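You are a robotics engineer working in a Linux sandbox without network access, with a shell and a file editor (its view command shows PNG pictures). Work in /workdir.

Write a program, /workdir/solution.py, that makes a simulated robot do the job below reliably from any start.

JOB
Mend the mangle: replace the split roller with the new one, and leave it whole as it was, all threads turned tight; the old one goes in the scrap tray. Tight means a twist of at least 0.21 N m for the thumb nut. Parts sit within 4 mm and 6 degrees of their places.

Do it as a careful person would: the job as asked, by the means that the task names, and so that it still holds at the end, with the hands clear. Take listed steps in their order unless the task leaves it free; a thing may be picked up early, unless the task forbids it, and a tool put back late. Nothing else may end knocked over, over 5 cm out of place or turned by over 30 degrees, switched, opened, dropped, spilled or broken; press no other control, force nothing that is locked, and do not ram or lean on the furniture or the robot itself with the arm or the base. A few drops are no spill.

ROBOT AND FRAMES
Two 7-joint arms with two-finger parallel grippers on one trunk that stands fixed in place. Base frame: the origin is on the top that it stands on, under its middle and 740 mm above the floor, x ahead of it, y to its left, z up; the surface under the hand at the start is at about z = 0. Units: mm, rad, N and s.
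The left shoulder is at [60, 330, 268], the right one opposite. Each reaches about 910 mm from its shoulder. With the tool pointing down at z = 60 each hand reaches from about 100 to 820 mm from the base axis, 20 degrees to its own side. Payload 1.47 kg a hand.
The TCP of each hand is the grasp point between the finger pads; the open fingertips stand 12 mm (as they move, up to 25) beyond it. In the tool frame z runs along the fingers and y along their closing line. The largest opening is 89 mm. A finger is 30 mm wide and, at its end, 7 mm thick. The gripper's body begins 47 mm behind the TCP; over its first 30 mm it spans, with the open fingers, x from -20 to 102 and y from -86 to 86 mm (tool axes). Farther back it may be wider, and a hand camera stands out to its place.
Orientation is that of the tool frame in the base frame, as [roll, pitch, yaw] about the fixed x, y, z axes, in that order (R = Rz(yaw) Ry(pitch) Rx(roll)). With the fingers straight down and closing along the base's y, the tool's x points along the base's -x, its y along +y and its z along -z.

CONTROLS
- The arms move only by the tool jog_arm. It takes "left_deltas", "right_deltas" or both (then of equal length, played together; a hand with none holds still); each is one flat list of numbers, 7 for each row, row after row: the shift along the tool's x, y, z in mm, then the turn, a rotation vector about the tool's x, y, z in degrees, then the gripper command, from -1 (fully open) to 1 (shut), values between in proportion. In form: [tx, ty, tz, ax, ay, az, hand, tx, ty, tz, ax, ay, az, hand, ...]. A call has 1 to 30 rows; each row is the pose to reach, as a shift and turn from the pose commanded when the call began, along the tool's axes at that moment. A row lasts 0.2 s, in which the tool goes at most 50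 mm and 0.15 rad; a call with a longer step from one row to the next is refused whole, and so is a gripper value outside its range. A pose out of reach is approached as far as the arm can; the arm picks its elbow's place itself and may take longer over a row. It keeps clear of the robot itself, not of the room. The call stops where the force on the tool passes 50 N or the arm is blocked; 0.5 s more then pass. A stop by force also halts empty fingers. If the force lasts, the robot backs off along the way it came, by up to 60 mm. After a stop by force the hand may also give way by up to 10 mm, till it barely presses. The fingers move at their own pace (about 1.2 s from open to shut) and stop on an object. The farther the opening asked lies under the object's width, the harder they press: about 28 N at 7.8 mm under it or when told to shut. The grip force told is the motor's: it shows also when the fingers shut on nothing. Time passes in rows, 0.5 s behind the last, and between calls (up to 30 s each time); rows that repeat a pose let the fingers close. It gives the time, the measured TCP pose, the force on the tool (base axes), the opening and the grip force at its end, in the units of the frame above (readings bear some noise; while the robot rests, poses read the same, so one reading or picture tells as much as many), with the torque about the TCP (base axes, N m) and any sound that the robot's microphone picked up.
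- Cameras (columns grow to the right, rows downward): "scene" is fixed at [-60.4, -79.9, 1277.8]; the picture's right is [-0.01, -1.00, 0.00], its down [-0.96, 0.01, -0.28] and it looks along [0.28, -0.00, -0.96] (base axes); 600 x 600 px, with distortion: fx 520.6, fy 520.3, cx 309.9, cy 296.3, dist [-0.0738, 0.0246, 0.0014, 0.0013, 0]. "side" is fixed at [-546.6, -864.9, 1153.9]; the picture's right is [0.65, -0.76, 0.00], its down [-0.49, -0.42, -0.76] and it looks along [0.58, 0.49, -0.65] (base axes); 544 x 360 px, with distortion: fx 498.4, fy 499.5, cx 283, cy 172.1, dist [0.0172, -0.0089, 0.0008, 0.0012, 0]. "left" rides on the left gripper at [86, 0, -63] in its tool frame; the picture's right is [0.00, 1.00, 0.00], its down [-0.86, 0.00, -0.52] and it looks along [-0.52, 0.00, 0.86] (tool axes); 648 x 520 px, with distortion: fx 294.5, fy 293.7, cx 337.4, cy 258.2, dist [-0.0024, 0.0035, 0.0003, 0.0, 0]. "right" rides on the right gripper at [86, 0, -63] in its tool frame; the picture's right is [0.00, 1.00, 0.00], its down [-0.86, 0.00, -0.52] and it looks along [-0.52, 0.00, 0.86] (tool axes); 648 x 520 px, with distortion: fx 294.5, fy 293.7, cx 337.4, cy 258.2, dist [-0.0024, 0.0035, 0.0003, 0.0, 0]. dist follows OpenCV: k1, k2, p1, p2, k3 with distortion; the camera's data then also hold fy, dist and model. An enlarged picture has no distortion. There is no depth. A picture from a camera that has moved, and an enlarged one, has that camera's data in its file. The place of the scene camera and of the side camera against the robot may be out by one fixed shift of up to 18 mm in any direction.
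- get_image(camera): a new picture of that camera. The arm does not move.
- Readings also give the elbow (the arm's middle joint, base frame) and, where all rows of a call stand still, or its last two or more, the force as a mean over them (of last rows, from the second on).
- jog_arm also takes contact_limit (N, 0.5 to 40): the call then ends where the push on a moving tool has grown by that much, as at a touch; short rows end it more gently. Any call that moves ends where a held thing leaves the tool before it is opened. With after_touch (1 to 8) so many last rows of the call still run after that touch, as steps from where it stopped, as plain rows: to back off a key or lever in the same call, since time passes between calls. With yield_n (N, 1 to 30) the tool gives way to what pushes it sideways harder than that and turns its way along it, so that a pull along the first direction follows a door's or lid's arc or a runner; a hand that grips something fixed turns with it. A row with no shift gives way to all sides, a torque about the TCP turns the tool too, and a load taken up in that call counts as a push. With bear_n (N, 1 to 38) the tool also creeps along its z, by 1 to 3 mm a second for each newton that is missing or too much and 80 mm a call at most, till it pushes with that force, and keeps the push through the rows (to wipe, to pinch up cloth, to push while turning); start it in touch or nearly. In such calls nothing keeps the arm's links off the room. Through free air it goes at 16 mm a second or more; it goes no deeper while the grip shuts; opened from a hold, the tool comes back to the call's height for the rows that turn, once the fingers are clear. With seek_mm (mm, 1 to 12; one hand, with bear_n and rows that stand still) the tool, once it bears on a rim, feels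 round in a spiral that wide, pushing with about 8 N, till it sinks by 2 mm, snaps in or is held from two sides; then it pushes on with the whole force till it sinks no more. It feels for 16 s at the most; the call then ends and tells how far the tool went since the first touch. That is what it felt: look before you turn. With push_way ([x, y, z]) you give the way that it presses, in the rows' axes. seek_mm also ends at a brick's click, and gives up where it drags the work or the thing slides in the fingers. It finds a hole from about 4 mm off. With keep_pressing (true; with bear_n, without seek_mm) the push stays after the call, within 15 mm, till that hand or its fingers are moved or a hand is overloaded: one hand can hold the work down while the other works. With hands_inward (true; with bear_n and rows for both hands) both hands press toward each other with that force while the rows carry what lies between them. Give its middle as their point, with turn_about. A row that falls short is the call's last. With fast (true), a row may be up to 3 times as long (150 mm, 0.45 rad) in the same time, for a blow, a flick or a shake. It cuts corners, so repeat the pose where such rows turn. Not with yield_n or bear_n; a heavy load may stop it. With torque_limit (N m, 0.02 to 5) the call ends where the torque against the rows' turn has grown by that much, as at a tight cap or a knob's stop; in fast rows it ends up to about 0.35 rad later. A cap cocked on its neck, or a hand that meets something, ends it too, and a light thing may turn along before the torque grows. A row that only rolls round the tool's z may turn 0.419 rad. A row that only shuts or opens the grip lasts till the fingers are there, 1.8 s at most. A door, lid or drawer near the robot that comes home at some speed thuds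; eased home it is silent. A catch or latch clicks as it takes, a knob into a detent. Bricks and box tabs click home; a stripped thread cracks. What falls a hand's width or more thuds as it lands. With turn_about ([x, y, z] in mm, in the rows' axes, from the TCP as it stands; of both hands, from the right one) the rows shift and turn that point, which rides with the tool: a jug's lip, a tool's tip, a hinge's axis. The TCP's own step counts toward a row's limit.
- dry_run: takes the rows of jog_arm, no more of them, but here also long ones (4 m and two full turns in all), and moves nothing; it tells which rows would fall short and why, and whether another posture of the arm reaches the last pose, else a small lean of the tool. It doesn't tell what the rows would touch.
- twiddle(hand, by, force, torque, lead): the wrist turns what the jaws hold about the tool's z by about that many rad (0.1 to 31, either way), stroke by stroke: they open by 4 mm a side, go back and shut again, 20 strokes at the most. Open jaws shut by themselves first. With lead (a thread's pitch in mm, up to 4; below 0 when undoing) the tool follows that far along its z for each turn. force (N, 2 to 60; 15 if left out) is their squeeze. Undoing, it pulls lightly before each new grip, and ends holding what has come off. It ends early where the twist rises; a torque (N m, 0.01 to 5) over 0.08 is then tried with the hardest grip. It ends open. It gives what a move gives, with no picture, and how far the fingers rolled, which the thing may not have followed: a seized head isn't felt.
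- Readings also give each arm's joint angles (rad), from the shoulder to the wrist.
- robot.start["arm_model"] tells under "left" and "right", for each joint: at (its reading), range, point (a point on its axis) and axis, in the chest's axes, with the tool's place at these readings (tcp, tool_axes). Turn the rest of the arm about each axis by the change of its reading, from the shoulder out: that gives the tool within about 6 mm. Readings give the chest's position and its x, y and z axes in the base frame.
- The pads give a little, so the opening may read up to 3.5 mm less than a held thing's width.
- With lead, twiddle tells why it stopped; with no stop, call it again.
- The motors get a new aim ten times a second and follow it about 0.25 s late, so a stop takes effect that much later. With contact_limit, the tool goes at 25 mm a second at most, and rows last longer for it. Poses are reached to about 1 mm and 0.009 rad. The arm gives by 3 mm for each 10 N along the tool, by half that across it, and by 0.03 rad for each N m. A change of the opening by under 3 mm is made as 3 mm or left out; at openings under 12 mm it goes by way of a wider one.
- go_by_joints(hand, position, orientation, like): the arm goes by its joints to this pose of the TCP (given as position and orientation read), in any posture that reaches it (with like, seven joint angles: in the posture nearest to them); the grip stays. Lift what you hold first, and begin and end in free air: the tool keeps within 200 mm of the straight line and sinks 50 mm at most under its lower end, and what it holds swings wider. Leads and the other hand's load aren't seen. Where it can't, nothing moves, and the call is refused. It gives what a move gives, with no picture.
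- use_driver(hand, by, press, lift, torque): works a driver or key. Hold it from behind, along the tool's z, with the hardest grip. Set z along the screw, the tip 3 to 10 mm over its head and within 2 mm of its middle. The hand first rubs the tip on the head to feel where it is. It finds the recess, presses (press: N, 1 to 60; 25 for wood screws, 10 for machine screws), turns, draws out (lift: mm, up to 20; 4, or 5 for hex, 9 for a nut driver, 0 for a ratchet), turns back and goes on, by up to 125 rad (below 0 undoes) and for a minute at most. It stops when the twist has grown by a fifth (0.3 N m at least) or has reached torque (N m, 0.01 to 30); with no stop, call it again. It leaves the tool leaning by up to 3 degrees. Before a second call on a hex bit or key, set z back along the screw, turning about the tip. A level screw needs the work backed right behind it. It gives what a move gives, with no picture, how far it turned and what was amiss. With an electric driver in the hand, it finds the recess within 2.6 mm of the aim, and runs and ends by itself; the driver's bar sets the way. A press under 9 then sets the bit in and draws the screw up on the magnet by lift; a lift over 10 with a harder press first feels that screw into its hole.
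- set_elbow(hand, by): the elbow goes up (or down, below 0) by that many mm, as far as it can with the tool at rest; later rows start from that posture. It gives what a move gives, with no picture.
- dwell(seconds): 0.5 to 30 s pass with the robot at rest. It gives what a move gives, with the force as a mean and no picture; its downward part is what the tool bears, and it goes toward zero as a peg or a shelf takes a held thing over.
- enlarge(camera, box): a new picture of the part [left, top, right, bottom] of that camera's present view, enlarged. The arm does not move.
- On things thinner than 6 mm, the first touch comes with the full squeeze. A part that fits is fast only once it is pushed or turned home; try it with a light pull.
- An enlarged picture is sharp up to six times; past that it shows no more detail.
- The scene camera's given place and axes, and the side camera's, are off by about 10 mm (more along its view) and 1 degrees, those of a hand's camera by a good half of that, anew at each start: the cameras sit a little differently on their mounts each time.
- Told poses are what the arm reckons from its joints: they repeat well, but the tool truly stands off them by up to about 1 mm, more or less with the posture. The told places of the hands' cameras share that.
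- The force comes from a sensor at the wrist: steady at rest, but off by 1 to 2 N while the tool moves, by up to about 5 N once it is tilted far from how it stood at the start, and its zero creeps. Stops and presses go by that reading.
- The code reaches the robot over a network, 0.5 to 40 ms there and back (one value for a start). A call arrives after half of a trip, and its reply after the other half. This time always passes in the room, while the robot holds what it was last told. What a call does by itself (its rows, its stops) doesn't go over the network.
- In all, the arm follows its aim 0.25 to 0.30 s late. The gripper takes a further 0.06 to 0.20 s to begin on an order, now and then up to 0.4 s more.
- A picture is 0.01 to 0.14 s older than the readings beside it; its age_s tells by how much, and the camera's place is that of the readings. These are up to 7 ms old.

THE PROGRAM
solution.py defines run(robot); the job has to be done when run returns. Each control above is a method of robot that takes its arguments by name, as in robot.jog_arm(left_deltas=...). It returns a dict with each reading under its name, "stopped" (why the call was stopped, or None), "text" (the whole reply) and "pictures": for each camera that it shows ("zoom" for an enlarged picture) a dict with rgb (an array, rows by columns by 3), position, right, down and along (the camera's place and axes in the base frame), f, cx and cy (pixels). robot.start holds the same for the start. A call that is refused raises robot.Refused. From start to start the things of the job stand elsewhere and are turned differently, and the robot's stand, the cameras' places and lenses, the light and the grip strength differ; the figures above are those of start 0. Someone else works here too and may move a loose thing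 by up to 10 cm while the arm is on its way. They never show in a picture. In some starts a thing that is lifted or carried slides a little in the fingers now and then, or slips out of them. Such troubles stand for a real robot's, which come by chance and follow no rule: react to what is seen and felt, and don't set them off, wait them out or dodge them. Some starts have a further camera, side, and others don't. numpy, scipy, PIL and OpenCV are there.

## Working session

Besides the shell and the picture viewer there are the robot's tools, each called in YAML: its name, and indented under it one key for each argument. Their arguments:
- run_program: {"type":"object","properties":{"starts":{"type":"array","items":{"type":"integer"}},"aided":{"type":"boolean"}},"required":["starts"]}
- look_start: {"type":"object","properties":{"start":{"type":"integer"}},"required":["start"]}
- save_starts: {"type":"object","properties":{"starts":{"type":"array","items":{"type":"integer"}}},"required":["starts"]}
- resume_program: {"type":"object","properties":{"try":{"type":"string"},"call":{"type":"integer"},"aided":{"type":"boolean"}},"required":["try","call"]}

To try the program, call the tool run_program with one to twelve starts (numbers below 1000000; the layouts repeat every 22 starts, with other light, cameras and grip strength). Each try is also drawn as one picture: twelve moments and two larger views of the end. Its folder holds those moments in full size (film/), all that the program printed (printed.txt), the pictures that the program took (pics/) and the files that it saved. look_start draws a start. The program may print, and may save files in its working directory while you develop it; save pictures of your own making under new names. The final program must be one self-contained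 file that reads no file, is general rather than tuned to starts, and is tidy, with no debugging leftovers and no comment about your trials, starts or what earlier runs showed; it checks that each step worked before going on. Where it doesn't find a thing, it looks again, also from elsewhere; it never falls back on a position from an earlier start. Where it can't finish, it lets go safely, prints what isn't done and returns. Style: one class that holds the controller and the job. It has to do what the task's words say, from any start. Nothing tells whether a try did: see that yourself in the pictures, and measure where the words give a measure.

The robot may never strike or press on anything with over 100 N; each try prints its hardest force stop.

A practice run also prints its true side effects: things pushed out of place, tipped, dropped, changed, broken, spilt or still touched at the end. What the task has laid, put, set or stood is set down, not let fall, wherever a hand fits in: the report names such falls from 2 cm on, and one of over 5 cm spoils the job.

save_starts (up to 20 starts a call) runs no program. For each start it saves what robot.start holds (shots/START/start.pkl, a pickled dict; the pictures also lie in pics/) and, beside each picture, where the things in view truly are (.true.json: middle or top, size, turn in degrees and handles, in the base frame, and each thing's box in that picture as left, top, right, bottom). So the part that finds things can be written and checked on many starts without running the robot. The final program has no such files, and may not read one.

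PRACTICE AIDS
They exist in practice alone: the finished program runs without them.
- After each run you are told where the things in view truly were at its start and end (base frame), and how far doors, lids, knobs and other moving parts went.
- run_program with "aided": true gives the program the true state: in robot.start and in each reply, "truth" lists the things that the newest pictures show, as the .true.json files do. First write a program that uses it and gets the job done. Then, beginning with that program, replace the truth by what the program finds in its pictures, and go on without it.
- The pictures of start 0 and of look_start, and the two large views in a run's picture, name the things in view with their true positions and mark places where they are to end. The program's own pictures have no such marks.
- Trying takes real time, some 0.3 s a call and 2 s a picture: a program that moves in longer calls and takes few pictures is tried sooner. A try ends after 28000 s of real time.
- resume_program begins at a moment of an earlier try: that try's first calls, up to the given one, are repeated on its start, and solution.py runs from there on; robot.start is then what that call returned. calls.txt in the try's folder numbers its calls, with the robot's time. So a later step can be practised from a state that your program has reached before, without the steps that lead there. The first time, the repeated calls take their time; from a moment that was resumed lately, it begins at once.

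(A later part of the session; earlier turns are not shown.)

```bash
cd /workdir; cat src/40_arms.py src/50_grips.py; cat dev/log.py dev/build.py dev/lg.sh dev/e2.py dev/mkresume.py dev/state.py | cut -c1-260
```

```text
# ----------------------------------------------------------------------------------------------- arms

# Capsules round the right arm with its joints at zero, from the shoulder; the left arm is its mirror image.
LINK_CAPSULES = ((0, (0, 0, -215), (0, 0, 0), 54), (1, (0, 0, 0), (0, 80, 0), 54), (1, (0, 85, 0), (0, 85, 125), 48),
                 (1, (0, 40, 125), (0, 0, 125), 48), (1, (0, 0, 175), (0, 0, 225), 48), (2, (52, 10, 293), (52, -80, 293), 52),
                 (3, (26, -90, 330), (-25, -90, 400), 46), (3, (-25, -45, 400), (-25, 0, 400), 48),
                 (3, (-25, 0, 450), (-25, 0, 500), 47), (4, (-25, -55, 555), (-25, -65, 635), 42),
                 (5, (-25, 15, 635), (-101, 0, 625), 45), (5, (-101, 0, 670), (-101, 0, 720), 44))
SWIVELS = (0.0, 0.7, -0.7, 1.3, -1.3)
MAST_CAPSULES = (((0, 0, 30), (0, 0, 60), 52), ((-70, 0, 110), (60, 0, 110), 34), ((-10, 0, 135), (-165, 0, 650), 29),
                 ((-140, 0, 720), (-100, 0, 830), 90))


def balls_along(start, end, radius):
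    count = math.ceil(math.dist(start, end) / (1.1 * radius)) + 1
    return [(*centre, radius) for centre in np.linspace(start, end, count)]


def hand_balls(opening):
    """Rows of x, y, z, radius that cover the gripper and its camera, in the tool's frame."""
    half, tip = opening / 2, fingertip(opening)
    balls = [(0, 0, -128, 40), (0, 0, -67, 20), (86, 0, -64, 17), (74, 0, -92, 14), (58, 0, -120, 14)]
    for side in (1, -1):
        balls += [(0, side * 18, -100, 36), (0, side * 30, -67, 20), (0, side * (half + 22), tip - 70, 20)]
        balls += [(x, side * (half + 7), tip - 38, 8) for x in (-8, 8)]
        balls += [(x, side * (half + 3.5), tip - back, 3.5) for x in (-11.5, 0, 11.5) for back in (3.5, 18)]
    return np.array(balls)


def link_poses(arm, angles):
    """For rows of joint angles: how each of the seven links has moved from where it is with all joints at zero."""
    angles = np.asarray(angles, float)[..., None, None]
    links = np.eye(4) + np.sin(angles) * arm.twists + (1 - np.cos(angles)) * (arm.twists @ arm.twists)
    for joint in range(1, 7):
        links[..., joint, :, :] = links[..., joint - 1, :, :] @ links[..., joint, :, :]
    return links


def twists_of(points, axes):
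    twists = np.zeros((7, 4, 4))
    for twist, point, axis in zip(twists, points, axes):
        twist[:3, :3] = cross_matrix(axis)
        twist[:3, 3] = np.cross(point, axis)
    return twists


def arm_of(model, chest):
    """The robot's own arm model, turned back to where all joints stand at zero."""
    points, axes = moved(chest, model["point"]), np.array(model["axis"], float) @ chest[:3, :3].T
    axes /= np.linalg.norm(axes, axis=1)[:, None]
    tool = shift(*model["tcp"])
    tool[:3, :3] = Rotation.from_matrix(np.array(model["tool_axes"]).T).as_matrix()
    links = link_poses(Record(twists=twists_of(points, axes)), -np.array(model["at"]))
    points = np.array([moved(link, point) for link, point in zip(links, points)])
    axes = np.einsum("nij,nj->ni", links[:, :3, :3], axes)
    mirror = round(axes[0, 2])
    balls = np.array([(link, *ball) for link, *capsule in LINK_CAPSULES for ball in balls_along(*capsule)])
    balls[:, 1:4] = balls[:, 1:4] * (1, mirror, 1) + points[1]
    limits = np.array(model["range"], float).T + [[0.06], [-0.06]]
    limits[0, 3] = 0.62  # short of the stretched elbow
    return Record(points=points, axes=axes, twists=twists_of(points, axes), tool=links[6] @ chest @ tool, limits=limits,
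                  shoulder=points[1], mirror=mirror, balls=balls)


def arm_balls(arm, angles, carried):
    """The balls of an arm at rows of joint angles, with the carried ones that are given in the tool's frame."""
    balls = np.r_[arm.balls, np.c_[np.full(len(carried), 6), moved(arm.tool, carried[:, :3]), carried[:, 3]]]
    links, owners = link_poses(arm, angles), balls[:, 0].astype(int)
    centres = [balls[owners == link, 1:4] @ np.swapaxes(links[..., link, :3, :3], -1, -2) + links[..., link, None, :3, 3]
               for link in range(7)]
    return Record(centres=np.concatenate(centres, axis=-2), radii=balls[:, 4], links=owners)


def room_to_boxes(centres, radii, boxes, pose):
    """Distance from balls to the nearest of some boxes; it is exact only where it is small."""
    def distance(points, low, high):
        return np.linalg.norm(np.maximum(np.maximum(low - points, points - high), 0), axis=-1)

    local = moved(inverse(pose), centres)
    room = distance(local, boxes[:, 0].min(0), boxes[:, 1].max(0))
    near = room - radii < 40
    room[near] = distance(local[near][:, None], boxes[:, 0], boxes[:, 1]).min(1)
    return room - radii


def room_to_balls(centres, radii, others, other_radii):
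    """Least distance between two sets of balls, for each row of them."""
    squares = (centres ** 2).sum(-1)[..., None] + (others ** 2).sum(-1)[..., None, :] - 2 * centres @ np.swapaxes(others, -1, -2)
    return (np.sqrt(np.maximum(squares, 0)) - radii[:, None] - other_radii).min((-1, -2))


def step_towards(arm, angles, goals):
    """One step of least joint motion, as the robot takes it, and whether the goals were all but reached before it."""
    links = link_poses(arm, angles)
    tools = links[:, 6] @ arm.tool
    axes = np.einsum("njab,jb->nja", links[:, :, :3, :3], arm.axes)
    points = np.einsum("njab,jb->nja", links[:, :, :3, :3], arm.points) + links[:, :, :3, 3]
    slopes = np.concatenate([np.cross(axes, tools[:, None, :3, 3] - points) / 300, axes], axis=2)
    turns = Rotation.from_matrix(goals[:, :3, :3] @ np.swapaxes(tools[:, :3, :3], 1, 2)).as_rotvec()
    miss = np.c_[(goals[:, :3, 3] - tools[:, :3, 3]) / 300, turns]
    step = (slopes @ np.linalg.solve(np.swapaxes(slopes, 1, 2) @ slopes + 1e-4 * np.eye(6), miss[..., None]))[..., 0]
    step *= 0.4 / np.maximum(np.abs(step).max(1, keepdims=True), 0.4)
    return angles + step, np.abs(miss).max(1) < 0.01


def within_limits(arm, angles):
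    return ((angles > arm.limits[0]) & (angles < arm.limits[1])).all(-1)


def follow(arm, starts, paths):
    """The joint angles along paths of tool poses, and which of the poses are reached."""
    longest = max(map(len, paths))
    paths = np.array([[*path, *[path[-1]] * (longest - len(path))] for path in paths])
    angles, trace = np.broadcast_to(starts, (len(paths), 7)), []
    for goals in np.swapaxes(paths, 0, 1):
        for _ in range(3):
            angles, reached = step_towards(arm, angles, goals)
        trace.append((angles, reached & within_limits(arm, angles)))
    return [np.stack(column, axis=1) for column in zip(*trace)]


def postures(arm, goals, swivel):
    """Elbow-up joint angles for tool poses, with the elbow swung sideways by about the swivel, and which are reached."""
    goals = np.array(goals)
    angles = np.tile([0.0, 0.0, 0.0, 1.6, 0.0, 1.54, 0.0], (len(goals), 1))
    angles[:, 0] = arm.mirror * np.arctan2(goals[:, 1, 3] - arm.shoulder[1], goals[:, 0, 3] - arm.shoulder[0]) + swivel
    angles[:, 2] = -swivel
    rolls = np.swapaxes(link_poses(arm, angles)[:, 6] @ arm.tool, 1, 2) @ goals
    angles[:, 6] = np.arctan2(rolls[:, 1, 0], rolls[:, 0, 0]) * (arm.axes[6] @ arm.tool[:3, 2])
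    for _ in range(12):
        angles, reached = step_towards(arm, angles, goals)
    angles[:, 6] = wrapped(angles[:, 6])
    return angles, reached & within_limits(arm, angles)


def awkwardness(arm, angles):
    """About how many seconds of detour it is worth to avoid a posture."""
    spare = np.minimum(angles - arm.limits[0], arm.limits[1] - angles).min(-1)
    return 2.5 * np.maximum(np.abs(angles[..., 2]) - 0.5, 0) ** 2 + 8 * np.maximum(0.3 - spare, 0)


def routes(arm, start, goal):
    """Ways of the tool from start to goal: up, round the arm's base and down, with the hand turning either way."""
    offsets = np.array([start[:2, 3], goal[:2, 3]]) - arm.shoulder[:2]
    radii, bearings = np.hypot(*offsets.T), np.arctan2(offsets[:, 1], offsets[:, 0])
    change = Rotation.from_matrix(goal[:3, :3] @ start[:3, :3].T)
    yaw = wrapped(2 * math.atan2(*change.as_quat()[2:]))
    lean = (Rotation.from_rotvec(-yaw * UP) * change).as_rotvec()
    length = math.hypot(radii[1] - radii[0], radii.max() * (bearings[1] - bearings[0]))
    lowest = max(start[2, 3], goal[2, 3])
    found = []
    for height, (up, down), swing in itertools.product({lowest, max(lowest, 335), max(lowest, 400)}, ((0, 1), (0.3, 0.7), (0, 0.3), (0.7, 1)),
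                                                       (yaw, yaw - math.copysign(2 * math.pi, yaw))):
        knots = np.array([(0, start[2, 3]), (up, height), (down, height), (1, goal[2, 3])])
        stops = [knots[-1:]]
        for a, b in zip(knots[-2::-1], knots[:0:-1]):
            share, rise = b - a
            rows = max(math.hypot(share * length, rise) / 44, share * (abs(swing) + np.linalg.norm(lean)) / 0.14)
            stops.insert(0, np.linspace(a, b, math.ceil(rows), endpoint=False))
        shares, heights = np.concatenate([knots[:1], np.concatenate(stops)[1:-1], knots[-1:]])[1:].T
        path = np.tile(np.eye(4), (len(shares), 1, 1))
        spins = Rotation.from_rotvec(np.outer(shares, swing * UP)) * Rotation.from_rotvec(np.outer(shares, lean))
        radius, bearing = np.interp(shares, (0, 1), radii), np.interp(shares, (0, 1), bearings)
        path[:, :3, :3] = spins.as_matrix() @ start[:3, :3]
        path[:, :3, 3] = np.c_[arm.shoulder[0] + radius * np.cos(bearing), arm.shoulder[1] + radius * np.sin(bearing), heights]
        found.append(list(path))
    return found


# ---------------------------------------------------------------------------------------------- grips

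def grips_of(kind, tilted):
    """Tool poses in a part's own frame with what each costs: the plain ones, or also those that lean along the part."""
    pitches = np.array([0, 12, -12, 24, -24, 36, 48]) * DEG if tilted else (0,)
    offsets = (0, -18, -36, 18) if tilted and kind is ROLLER else (0,)
    return [(hanging(0, 0, kind.pinch, yaw) @ shift(x=kind.along + offset) @ turn(y=pitch) @ shift(z=-kind.depth - 10 * abs(pitch)),
             6 * abs(pitch) + abs(offset) / 9) for yaw, pitch, offset in itertools.product(kind.headings, pitches, offsets)]


def is_steep(tool):
    """Whether a hand points down enough to work on the table, with its closing line level."""
    return tool[2, 2] < -0.55 and abs(tool[2, 1]) < 0.1


def best_rest(kind, grip):
    """The most upright way in which a part can be set down with a grip."""
    return min(kind.rests, key=lambda rest: tilt(rest) + 10 * (not is_steep(rest @ grip)))


def righting_grips(kind, pose):
    """Tool poses in the frame of a toppled part. Those cost least with which it can be set down most upright."""
    grips = []
    for yaw, pitch, offset in itertools.product(np.arange(4) * 90 * DEG, np.arange(5, 360, 10) * DEG, (0, 10)):
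        grip = hanging(0, 0, kind.pinch - 3, yaw) @ turn(y=pitch) @ shift(x=offset, z=-20)
        if is_steep(pose @ grip) and (pose @ grip)[2, 0] > -0.1:
            grips.append((grip, 15 * tilt(best_rest(kind, grip)) + offset / 10))
    return sorted(grips, key=lambda entry: entry[1])


def same_poses(kind, pose, tilted):
    """The poses that a round part may as well be said to have, with what it costs to take it so."""
    if kind is NUT:
        return [(pose @ turn(z=angle), 0) for angle in np.arange(12) * 30 * DEG]
    if kind is ROLLER and tilted:
        return [(pose @ turn(x=angle), 6 * abs(angle)) for angle in np.arange(-4, 5) * 8 * DEG]
    return [(pose, 0)]


def aligned(kind, pose, like):
    """A round part's pose, spun about its own axis to be most like another."""
    if kind is NUT:
        return pose @ turn(z=heading(inverse(pose) @ like))
    return pose


def is_near(kind, a, b, distance, angle):
    apart = gap(a, aligned(kind, b, a))
    return apart[0] < distance and apart[1] < angle


def same_seats(kind, seat):
    """The poses that are as good as a part's seat."""
    return [seat @ turn(z=2 * math.pi * index / count) for count in [12 if kind is NUT else 2 if kind is ROLLER else 1]
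            for index in range(count)]


def backed(tool, by):
    """A tool pose drawn back as steeply as the fingers slide along what lies between them."""
    way = UP - tool[2, 1] * tool[:3, 1]
    return shift(*way * by / np.linalg.norm(way)) @ tool


def is_long(kind):
    return bool(kind.boxes[:, 1, 0].max() > 100)


def hover_height(kind):
    """The height of a part's origin at which it passes clear over the studs."""
    return 254 - kind.boxes[:, 0, 2].min()


def viewpoint(target, yaw, height):
    """The hanging tool pose at a height from which the hand's camera looks at a point."""
    return hanging(target[0], target[1], height, yaw) @ shift(x=0.6 * (height + 63 - target[2]) - 86)


def travel_time(start, goal):
    distance, angle = gap(start, goal)
    return max(distance / 220, angle / 0.7)


def crowding(room, wanted):
    """Cost of a narrow place; endless where there is no room."""
    return np.where(room > 0, 4 * np.maximum(1 - room / wanted, 0) ** 2, np.inf)


import pickle, sys, time, traceback
np.set_printoptions(precision=2, suppress=True, linewidth=250)
LOG = open("log.txt", "w", buffering=1)
FITS, REPLIES, STATES, NOW = [], [], {}, Record(n=0, pic=0, cpu=time.process_time(), total=0.0, mender=None)
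KINDS = dict(FRAME=FRAME, NUT=NUT, BAR=BAR, SPRING=SPRING, BLOCK=BLOCK, ROLLER=ROLLER, TRAY=TRAY, REST=REST, LEAFLET=LEAFLET)
CAM = shift(86.25, 0, -63.2) @ turn(z=math.pi / 2) @ turn(x=-31.12 * DEG)
_print = print
def print(*a):
    _print(f"[{NOW.n}]", *a); _print("#####", *a, file=LOG)
def note(*a): _print("     ", *a, file=LOG)
def callers(n=3):
    return ">".join([f.name for f in traceback.extract_stack()[:-2] if f.name not in ("jog", "drive", "<module>", "run", "mend", "call", "<genexpr>", "wrapped_")][-n:])
def brief(pose):
    e = Rotation.from_matrix(pose[:3, :3]).as_euler("xyz", degrees=True)
    return "(%.1f %.1f %.1f | %.1f %.1f %.1f)" % (*pose[:3, 3], *e)
def state_of(m):
    d = {k: v for k, v in m.__dict__.items() if k in ("openings", "mounts", "doubt", "shunned", "waiting", "arms", "aims")}
    d["bare"] = np.packbits(m.bare)
    d["things"] = [{k: v for k, v in t.__dict__.items() if k != "kind"} for t in m.things]
    return pickle.dumps(d)
class Logged:
    def __init__(self, robot):
        self.r, self.start, self.Refused = robot, robot.start, robot.Refused
        REPLIES.append({k: v for k, v in robot.start.items() if k != "pictures"})
        for p in robot.start.get("pictures", {}).values(): p["call"] = NOW.n
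    def __getattr__(self, name):
        def call(**kw):
            cpu = time.process_time() - NOW.cpu; NOW.total += cpu
            hand = kw.get("hand") or kw.get("camera") or ("left" if "left_deltas" in kw else "right")
            if NOW.mender is not None and (name == "get_image" or "contact_limit" in kw or True): STATES[NOW.n] = state_of(NOW.mender)
            NOW.n += 1
            try: r = getattr(self.r, name)(**kw)
            except self.Refused as e:
                note("REFUSED", name, e); raise
            REPLIES.append({**{k: v for k, v in r.items() if k not in ("pictures",)}, "name": name, "kw": kw})
            for p in r.get("pictures", {}).values(): p["call"] = NOW.n
            rows = np.array(kw.get(hand + "_deltas", [])).reshape(-1, 7)
            extra = {k: v for k, v in kw.items() if "limit" in k or k in ("bear_n", "seek_mm", "yield_n")}
            if name == "dry_run": s = f"{len(rows)} rows " + ("SHORT " + r["text"][:300].replace("\n", "|") if "fall short" in r["text"] else "ok")
            elif name == "get_image":
                s = ""
            else:
                o = np.degrees(r[hand + "_orientation"])
                s = (f"{len(rows)}r {rows[-1, :6].round(1).tolist()} " if len(rows) else "") + f"{extra or ''} -> {r[hand + '_position']} ({o[0] % 360 - 180:.1f} {o[1]:.1f} {o[2]:.1f}) F{r.get(hand + '_mean force', r[hand + '_force'])} T{r[hand + '_ft_torque']
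                odd = [l for l in r.get("text", "").split("\n") if not l.startswith(("t:", "left", "right", "chest", "stops so")) and l.strip() and not r["stopped"] and name != "get_image"]
                if odd: s += " TEXT " + "|".join(odd)[:400]
            _print(f"{NOW.n} t{r.get('t', 0):.0f}" + (f" cpu{cpu:.1f}" if cpu > 0.5 else ""), hand[0].upper(), name[:4], callers(2), s, file=LOG)
            if name == "get_image" and "truth" in r: note("truth", [(t["name"][-6:], *t.get("centre", t.get("top")), t["yaw"]) for t in r["truth"] if t["name"][-5:] not in ("scrap",) and "crank" not in t["name"]])
            NOW.cpu = time.process_time()
            return r
        return call
_view_of, _fit_pose = view_of, fit_pose
def view_of(picture):
    view = _view_of(picture); view.call = picture.get("call"); view.picture = {k: v for k, v in picture.items() if k != "rgb"}
    return view
def fit_pose(views, form, pose, spread, pivot=None, others=(), sweep=True):
    fit = _fit_pose(views, form, pose, spread, pivot, others, sweep)
    name = next((k for k, kind in KINDS.items() if kind.form.solids[0].radius == form.solids[0].radius), "?")
    six = six_of(inverse(pose) @ fit.pose)
    note("fit", callers(1), name, [v.call for v in views], brief(fit.pose), "moved", six[:3], six[3:] / DEG, "share %.2f n %d" % (fit.share, fit.count))
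    edges = [visible_edges(v, form, fit.pose, others) for v in views]
    FITS.append(dict(n=NOW.n, name=name, who=callers(1), guess=pose, pose=fit.pose, share=fit.share, count=fit.count, spread=spread, pivot=pivot,
                     views=[(v.call, v.hand, v.pose, e.pixels.astype(np.float32), e.outline) for v, e in zip(views, edges)]))
    return fit
_mm = Mender.measure_mangle
def wrapped_(self, view):
    seen = _mm(self, view)
    six = six_of(inverse(CAM) @ self.mounts[view.hand])
    note("mangle", brief(self.frame.pose), "seen", None if seen is None else brief(seen), "mount", six[:3], six[3:] / DEG)
    return seen
Mender.measure_mangle = wrapped_
def restore(m, blob):
    d = pickle.loads(blob)
    m.bare = np.unpackbits(d.pop("bare"))[:m.bare.size].reshape(m.bare.shape) > 0
    for t, s in zip(m.things, d.pop("things")): t.__dict__.update(s)
    m.__dict__.update(d)
def body(m): m.mend()
def run(robot):
    try:
        NOW.mender = Mender(Logged(robot))
        body(NOW.mender)
    except Exception:
        print(traceback.format_exc())
    finally:
        print("cpu %.0f t %s" % (NOW.total, NOW.mender.reply.get("t")))
        pickle.dump(dict(fits=FITS, replies=REPLIES, states=STATES), open("record.pkl", "wb"))
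import glob,sys
s=''.join(open(f).read().rstrip('\n')+'\n\n\n' for f in sorted(glob.glob('/workdir/src/*.py'))).rstrip('\n')+'\n'
open('/workdir/dev/plain.py','w').write(s)
for f in sys.argv[1:]: s+='\n\n'+open(f'/workdir/dev/{f}.py').read()
open('/workdir/solution.py','w').write(s)
#!/bin/bash
# lg.sh TRY FROM TO [grep -v pattern]
awk -v a=$2 -v b=$3 '/^[0-9]+ /{n=$1} n>=a && n<=b' /workdir/runs/$1*/log.txt | grep -v "truth\|dry_\|get_ \|fit fitted${4:+\|$4}" | sed -E 's/jog_ //; s/\[[-0-9., ]*\] (.*)->/\1->/; s/contact_limit/cl/; s/torque_limit/tl/; s/, /,/g; s/ +/ /g' | cut -c1-${W:-1
def body(m):
    for part in m.stack[::-1][SKIP:]:
        m.bring(part, m.frame)
        print("Done", part.name)
    m.finish()
SKIP = 0
import sys,pickle,base64,zlib,glob
d=glob.glob(f'/workdir/runs/{sys.argv[1]}*')[0]; n=int(sys.argv[2])
rec=pickle.load(open(d+'/record.pkl','rb'))
start={k:v for k,v in rec['replies'][0].items() if k in('arm_model','chest position','chest axes')}
blob=base64.b64encode(zlib.compress(pickle.dumps((n,start,rec['states'][n])))).decode()
open('/workdir/dev/state.py','w').write(f'''import base64, zlib
def run(robot):
    NOW.n, start, blob = pickle.loads(zlib.decompress(base64.b64decode("{blob}")))
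    try:
        r = Logged(robot); r.start = {{**start, **robot.start, 'pictures': {{h: dict(position=[0,0,0],right=[1,0,0],down=[0,1,0],along=[0,0,1]) for h in HANDS}}}}; REPLIES[0].update(start, first=NOW.n)
        NOW.mender = Mender(r); restore(NOW.mender, blob)
        body(NOW.mender)
    except Exception:
        print(traceback.format_exc())
    finally:
        print("cpu %.0f t %s" % (NOW.total, NOW.mender.reply.get("t")))
        pickle.dump(dict(fits=FITS, replies=REPLIES, states=STATES), open("record.pkl", "wb"))
''')
print(d.split('/')[-1],n)
import base64, zlib
def run(robot):
    NOW.n, start, blob = pickle.loads(zlib.decompress(base64.b64decode("eJztXHtcTOn/n1RSodxa92oRIaJQts4zXTQRrW6oRU01mahpzCWV1FQkTAmDXJN23bI2rFtlzrgnsrHu11xDaFwiSv3OzHnONDOdqdn9fb+v7/5+X58/zPR83uecz/tze55PmhHorW0MocjF67dFoiHCzmFMBpdnwY7hRvIiY1iiWaIhNPTYBplsbH5D
    try:
        r = Logged(robot); r.start = {**start, **robot.start, 'pictures': {h: dict(position=[0,0,0],right=[1,0,0],down=[0,1,0],along=[0,0,1]) for h in HANDS}}; REPLIES[0].update(start, first=NOW.n)
        NOW.mender = Mender(r); restore(NOW.mender, blob)
        body(NOW.mender)
    except Exception:
        print(traceback.format_exc())
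    finally:
        print("cpu %.0f t %s" % (NOW.total, NOW.mender.reply.get("t")))
        pickle.dump(dict(fits=FITS, replies=REPLIES, states=STATES), open("record.pkl", "wb"))
```

```bash
cd /workdir; W=230 dev/lg.sh 016 334 372; echo ......; W=230 dev/lg.sh 016 650 675
```

```text
 fit measure_mangle FRAME [334] (174.8 55.0 -0.1 | 0.2 -0.1 88.4) moved [-0.23 0.32 -0.08] [ 0.18 -0.1 0.07] share 0.87 n 601
 mangle (175.2 55.1 0.0 | 0.0 -0.0 88.3) seen (174.8 55.0 -0.1 | 0.2 -0.1 88.4) mount [ 2.47 3.71 -6.53] [-0.25 0.6 -0.35]
 fit check_seat BAR [334] (175.6 54.6 201.9 | -0.1 -0.0 88.4) moved [-0.02 -0.13 0. ] [-0.27 0.08 0.05] share 0.90 n 263
##### Done top bar
335 t595 L approach>go 9r -> [376.0,-12.8,108.2] (0.0 0.1 58.0) F[-0.6,-0.1,0.0] T[0.02,-0.1,-0.01] w42.5 
338 t596 L take>move 2r -> [375.7,-12.6,64.4] (0.1 0.1 58.0) F[-0.8,-0.5,-0.1] T[0.08,-0.1,-0.03] w42.5 
339 t598 L take>move 8r {'cl': 5} -> [375.7,-13.3,28.8] (0.1 0.1 58.5) F[-0.6,-0.2,0.0] T[0.04,-0.07,-0.01] w42.5 
341 t600 L take>grip 1r -> [375.8,-13.4,29.0] (-0.0 0.1 58.6) F[-0.5,-0.31,0.26] T[0.05,-0.07,-0.01] w28.8 
342 t601 L rise>move 3r -> [375.2,-13.3,88.5] (0.1 0.1 58.6) F[-0.4,-0.5,-0.8] T[0.07,-0.06,-0.01] w28.8 
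343 t604 L carry>go 9r -> [190.8,-65.6,281.4] (-0.1 -0.2 28.2) F[-0.5,-0.2,-0.4] T[0.03,-0.06,-0.01] w28.8 
 fit measure_load NUT [344] (191.3 -65.3 252.9 | -0.1 -0.1 28.2) moved [ 0.46 0.04 -0.5 ] [-0.05 0.07 -0. ] share 0.98 n 56
 fit measure_load NUT [344] (191.2 -65.4 252.8 | -0.2 0.0 28.2) moved [ 0.37 0.03 -0.57] [-0.06 0.18 -0. ] share 0.98 n 55
 fit measure_mangle FRAME [344] (174.9 55.2 0.1 | 0.2 -0.1 88.3) moved [0.04 0.29 0.14] [ 0.15 -0.13 -0.05] share 0.77 n 398
 mangle (175.2 55.1 0.0 | 0.0 -0.0 88.3) seen (174.9 55.2 0.1 | 0.2 -0.1 88.3) mount [ 2.43 3.75 -6.54] [-0.25 0.6 -0.35]
 fit measure_load NUT [344] (191.2 -65.3 252.9 | -0.2 -0.1 28.2) moved [-0.03 0.02 -0. ] [-0.05 0.02 -0. ] share 0.98 n 54
 fit measure_load NUT [344] (191.2 -65.4 252.9 | -0.2 -0.0 28.2) moved [-0.06 0.02 -0.02] [-0.05 0.06 -0. ] share 0.98 n 54
345 t605 L feel_in>move 1r -> [191.3,-66.7,282.3] (0.6 0.0 28.2) F[-0.3,-0.4,-0.6] T[0.06,-0.04,-0.01] w28.8 
346 t606 L feel_in>move 2r -> [192.0,-66.0,264.7] (0.1 -0.2 28.2) F[-0.7,-0.5,-0.5] T[0.07,-0.09,-0.01] w28.8 
347 t608 L feel_in>lower 10r {'cl': 3} -> [191.7,-65.5,252.9] (0.1 -0.2 28.2) F[-0.4,0.2,0.3] T[0.1,-0.04,-0.01] w28.8 STOP 8 
350 t613 L screw_on>stroke 13r {'tl': 0.1} -> [192.7,-65.8,252.2] (-0.1 0.0 124.8) F[0.7,3.0,0.9] T[0.01,-0.07,0.01] w28.8 
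351 t621 L screw_on>stroke 30r {'tl': 0.1} -> [192.8,-66.5,251.6] (-0.2 -0.1 124.4) F[3.5,-0.9,0.0] T[-0.09,-0.18,0.0] w29.3 
352 t631 L screw_on>stroke 30r {'tl': 0.1} -> [192.9,-66.1,250.2] (-0.2 -0.3 124.7) F[1.4,2.4,1.0] T[-0.01,-0.08,0.02] w29.3 
353 t639 L screw_on>stroke 30r {'tl': 0.1} -> [192.9,-66.2,249.3] (-0.1 -0.3 124.5) F[2.0,-0.9,0.3] T[0.02,-0.17,0.02] w29.3 
354 t647 L screw_on>stroke 30r {'tl': 0.1} -> [192.5,-66.0,248.4] (-0.2 -0.2 124.4) F[1.0,2.4,1.0] T[0.04,-0.14,0.02] w29.3 
355 t655 L screw_on>stroke 30r {'tl': 0.1} -> [192.4,-65.8,247.7] (-0.1 -0.2 124.5) F[1.1,2.4,1.2] T[-0.02,-0.11,0.01] w29.3 
356 t663 L screw_on>stroke 30r {'tl': 0.1} -> [192.2,-65.7,246.8] (-0.4 0.2 -167.0) F[-0.6,0.5,1.0] T[0.1,-0.08,-0.15] w28.8 STOP 29 (left hand): the torque grew by the amount asked; the commanded pose is now the measured one
358 t664 L refit>screw_on 12r {'tl': 0.16} -> [192.2,-65.7,246.8] (-0.4 0.2 -168.4) F[-0.6,-0.7,0.4] T[0.1,-0.16,-0.13] w28.8 STOP 3 (left hand): the torque grew by the amount asked; the commanded pose is now the measured one
360 t665 L refit>screw_on 12r {'tl': 0.18} -> [192.2,-65.7,246.8] (-0.4 0.2 -170.7) F[-0.4,-1.0,0.3] T[-0.06,-0.23,-0.19] w28.8 STOP 3 (left hand): the torque grew by the amount asked; the commanded pose is now the measured one
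362 t666 L refit>screw_on 12r {'tl': 0.12} -> [192.2,-65.6,246.8] (-0.3 0.2 -170.9) F[0.3,-2.6,0.1] T[0.26,-0.1,-0.13] w28.8 STOP 2 (left hand): the torque grew by the amount asked; the commanded pose is now the measured one
364 t666 L refit>screw_on 12r {'tl': 0.18} -> [192.2,-65.6,246.8] (-0.3 0.2 -172.0) F[-0.1,-2.2,0.3] T[0.0,-0.23,-0.21] w28.8 STOP 2 (left hand): the torque grew by the amount asked; the commanded pose is now the measured one
366 t667 L refit>screw_on 12r {'tl': 0.1} -> [192.2,-65.6,246.7] (-0.2 0.3 -172.2) F[0.4,-2.9,0.3] T[0.3,-0.12,-0.14] w28.8 STOP 2 (left hand): the torque grew by the amount asked; the commanded pose is now the measured one
368 t668 L refit>screw_on 12r {'tl': 0.16999999999999998} -> [192.1,-65.6,246.7] (-0.2 0.3 -173.0) F[0.3,-3.1,0.4] T[0.16,-0.22,-0.22] w28.8 STOP 2 (left hand): the torque grew by the amount asked; the commanded pose is now the me
##### Trying again: the second thumb nut isn't tight.
369 t669 L let_go>grip 1r -> [192.1,-65.6,246.7] (-0.2 0.3 -172.4) F[-0.68,-0.37,0.28] T[0.08,-0.12,-0.01] w42.5 
370 t670 L let_go>move 3r -> [191.8,-65.3,326.8] (-0.1 0.3 -172.4) F[-0.5,-0.9,0.0] T[0.12,-0.07,-0.01] w42.5 
371 t671 L back_off>grip 1r -> [191.7,-65.5,326.7] (-0.2 0.3 -172.4) F[-0.79,-0.44,0.12] T[0.06,-0.1,-0.01] w42.5 
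......
651 t1454 L screw_on>stroke 11r {'tl': 0.1} -> [191.0,-66.1,251.6] (-0.2 -0.1 128.2) F[2.5,-1.2,-0.2] T[0.06,-0.29,0.06] w29.3 
652 t1462 L screw_on>stroke 30r {'tl': 0.1} -> [190.6,-65.4,250.9] (-0.1 0.1 128.3) F[3.3,-1.0,-0.2] T[0.08,-0.03,0.06] w28.8 
653 t1469 L screw_on>stroke 30r {'tl': 0.1} -> [190.6,-65.4,250.7] (-0.1 0.0 128.5) F[3.0,-0.3,2.0] T[0.12,-0.05,0.06] w29.3 
654 t1477 L screw_on>stroke 30r {'tl': 0.1} -> [190.7,-65.5,248.9] (-0.0 0.1 128.6) F[3.3,-0.8,-0.1] T[0.01,-0.07,0.05] w29.3 
655 t1485 L screw_on>stroke 30r {'tl': 0.1} -> [190.4,-65.4,248.3] (-0.0 0.0 128.3) F[3.6,-1.2,-0.1] T[0.08,-0.01,0.06] w29.3 
656 t1493 L screw_on>stroke 30r {'tl': 0.1} -> [190.6,-65.5,247.2] (-0.0 0.0 128.5) F[3.2,-1.6,-0.1] T[0.04,0.01,0.06] w29.3 
657 t1502 L screw_on>stroke 30r {'tl': 0.1} -> [189.6,-65.4,246.1] (0.1 0.1 159.5) F[0.9,-0.2,0.1] T[0.06,-0.02,-0.14] w28.8 STOP 30 (left hand): the torque grew by the amount asked; the commanded pose is now the measured one
659 t1502 L refit>screw_on 12r {'tl': 0.11999999999999997} -> [189.6,-65.4,246.1] (0.1 0.1 159.0) F[0.0,-0.6,0.2] T[0.12,-0.17,-0.17] w28.8 STOP 2 (left hand): the torque grew by the amount asked; the commanded pose is now the mea
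661 t1503 L refit>screw_on 12r {'tl': 0.08999999999999997} -> [189.6,-65.3,246.1] (0.1 0.1 158.4) F[0.7,-0.9,-0.3] T[0.08,-0.08,-0.12] w28.8 STOP 2 (left hand): the torque grew by the amount asked; the commanded pose is now the me
663 t1504 L refit>screw_on 12r {'tl': 0.13999999999999999} -> [189.6,-65.3,246.1] (0.1 0.1 158.2) F[0.6,-0.2,-0.1] T[0.05,-0.05,0.05] w28.8 STOP 2 (left hand): the torque grew by the amount asked; the commanded pose is now the mea
665 t1505 L refit>screw_on 12r {'tl': 0.29} -> [189.6,-65.3,246.1] (0.1 0.1 155.7) F[0.1,0.0,0.0] T[0.06,-0.15,-0.24] w28.8 STOP 3 (left hand): the torque grew by the amount asked; the commanded pose is now the measured one
666 t1506 L let_go>grip 1r -> [189.6,-65.3,246.1] (0.1 0.1 156.3) F[-0.09,-0.45,-0.16] T[0.07,0.01,0.03] w42.5 
667 t1508 L let_go>move 3r -> [189.5,-64.9,326.3] (0.1 0.1 156.3) F[0.0,-0.3,-0.7] T[0.03,0.0,0.03] w42.5 
 fit measure_mangle FRAME [668] (174.3 55.0 0.5 | 0.1 -0.2 87.7) moved [0.22 0.46 0.53] [ 0.06 -0.18 -0.23] share 0.86 n 397
 mangle (174.7 54.7 0.0 | 0.1 -0.0 87.9) seen (174.3 55.0 0.5 | 0.1 -0.2 87.7) mount [ 2.73 3.59 -6.5 ] [-0.28 0.58 -0.36]
 fit check_seat NUT [668] (190.3 -65.2 219.5 | 0.4 -0.0 -92.2) moved [-1.42 0.24 1.5 ] [ 0.55 -0.23 0.04] share 0.95 n 84
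##### Done second thumb nut
669 t1514 L approach>go 30r -> [338.8,65.2,198.1] (0.1 0.2 25.5) F[-0.1,-0.4,-0.3] T[0.02,-0.01,0.03] w42.5 
670 t1518 L approach>go 13r -> [375.1,133.0,108.0] (0.1 0.1 118.6) F[-0.3,-0.4,0.0] T[0.04,-0.05,0.03] w42.5 
673 t1519 L take>move 2r -> [376.4,132.2,65.3] (0.1 0.1 118.6) F[-0.1,-0.4,0.1] T[0.04,-0.02,0.05] w42.5 
674 t1521 L take>move 8r {'cl': 5} -> [376.3,132.0,28.1] (0.1 0.1 118.5) F[-0.2,-0.3,0.0] T[0.02,-0.02,0.03] w42.5 
```

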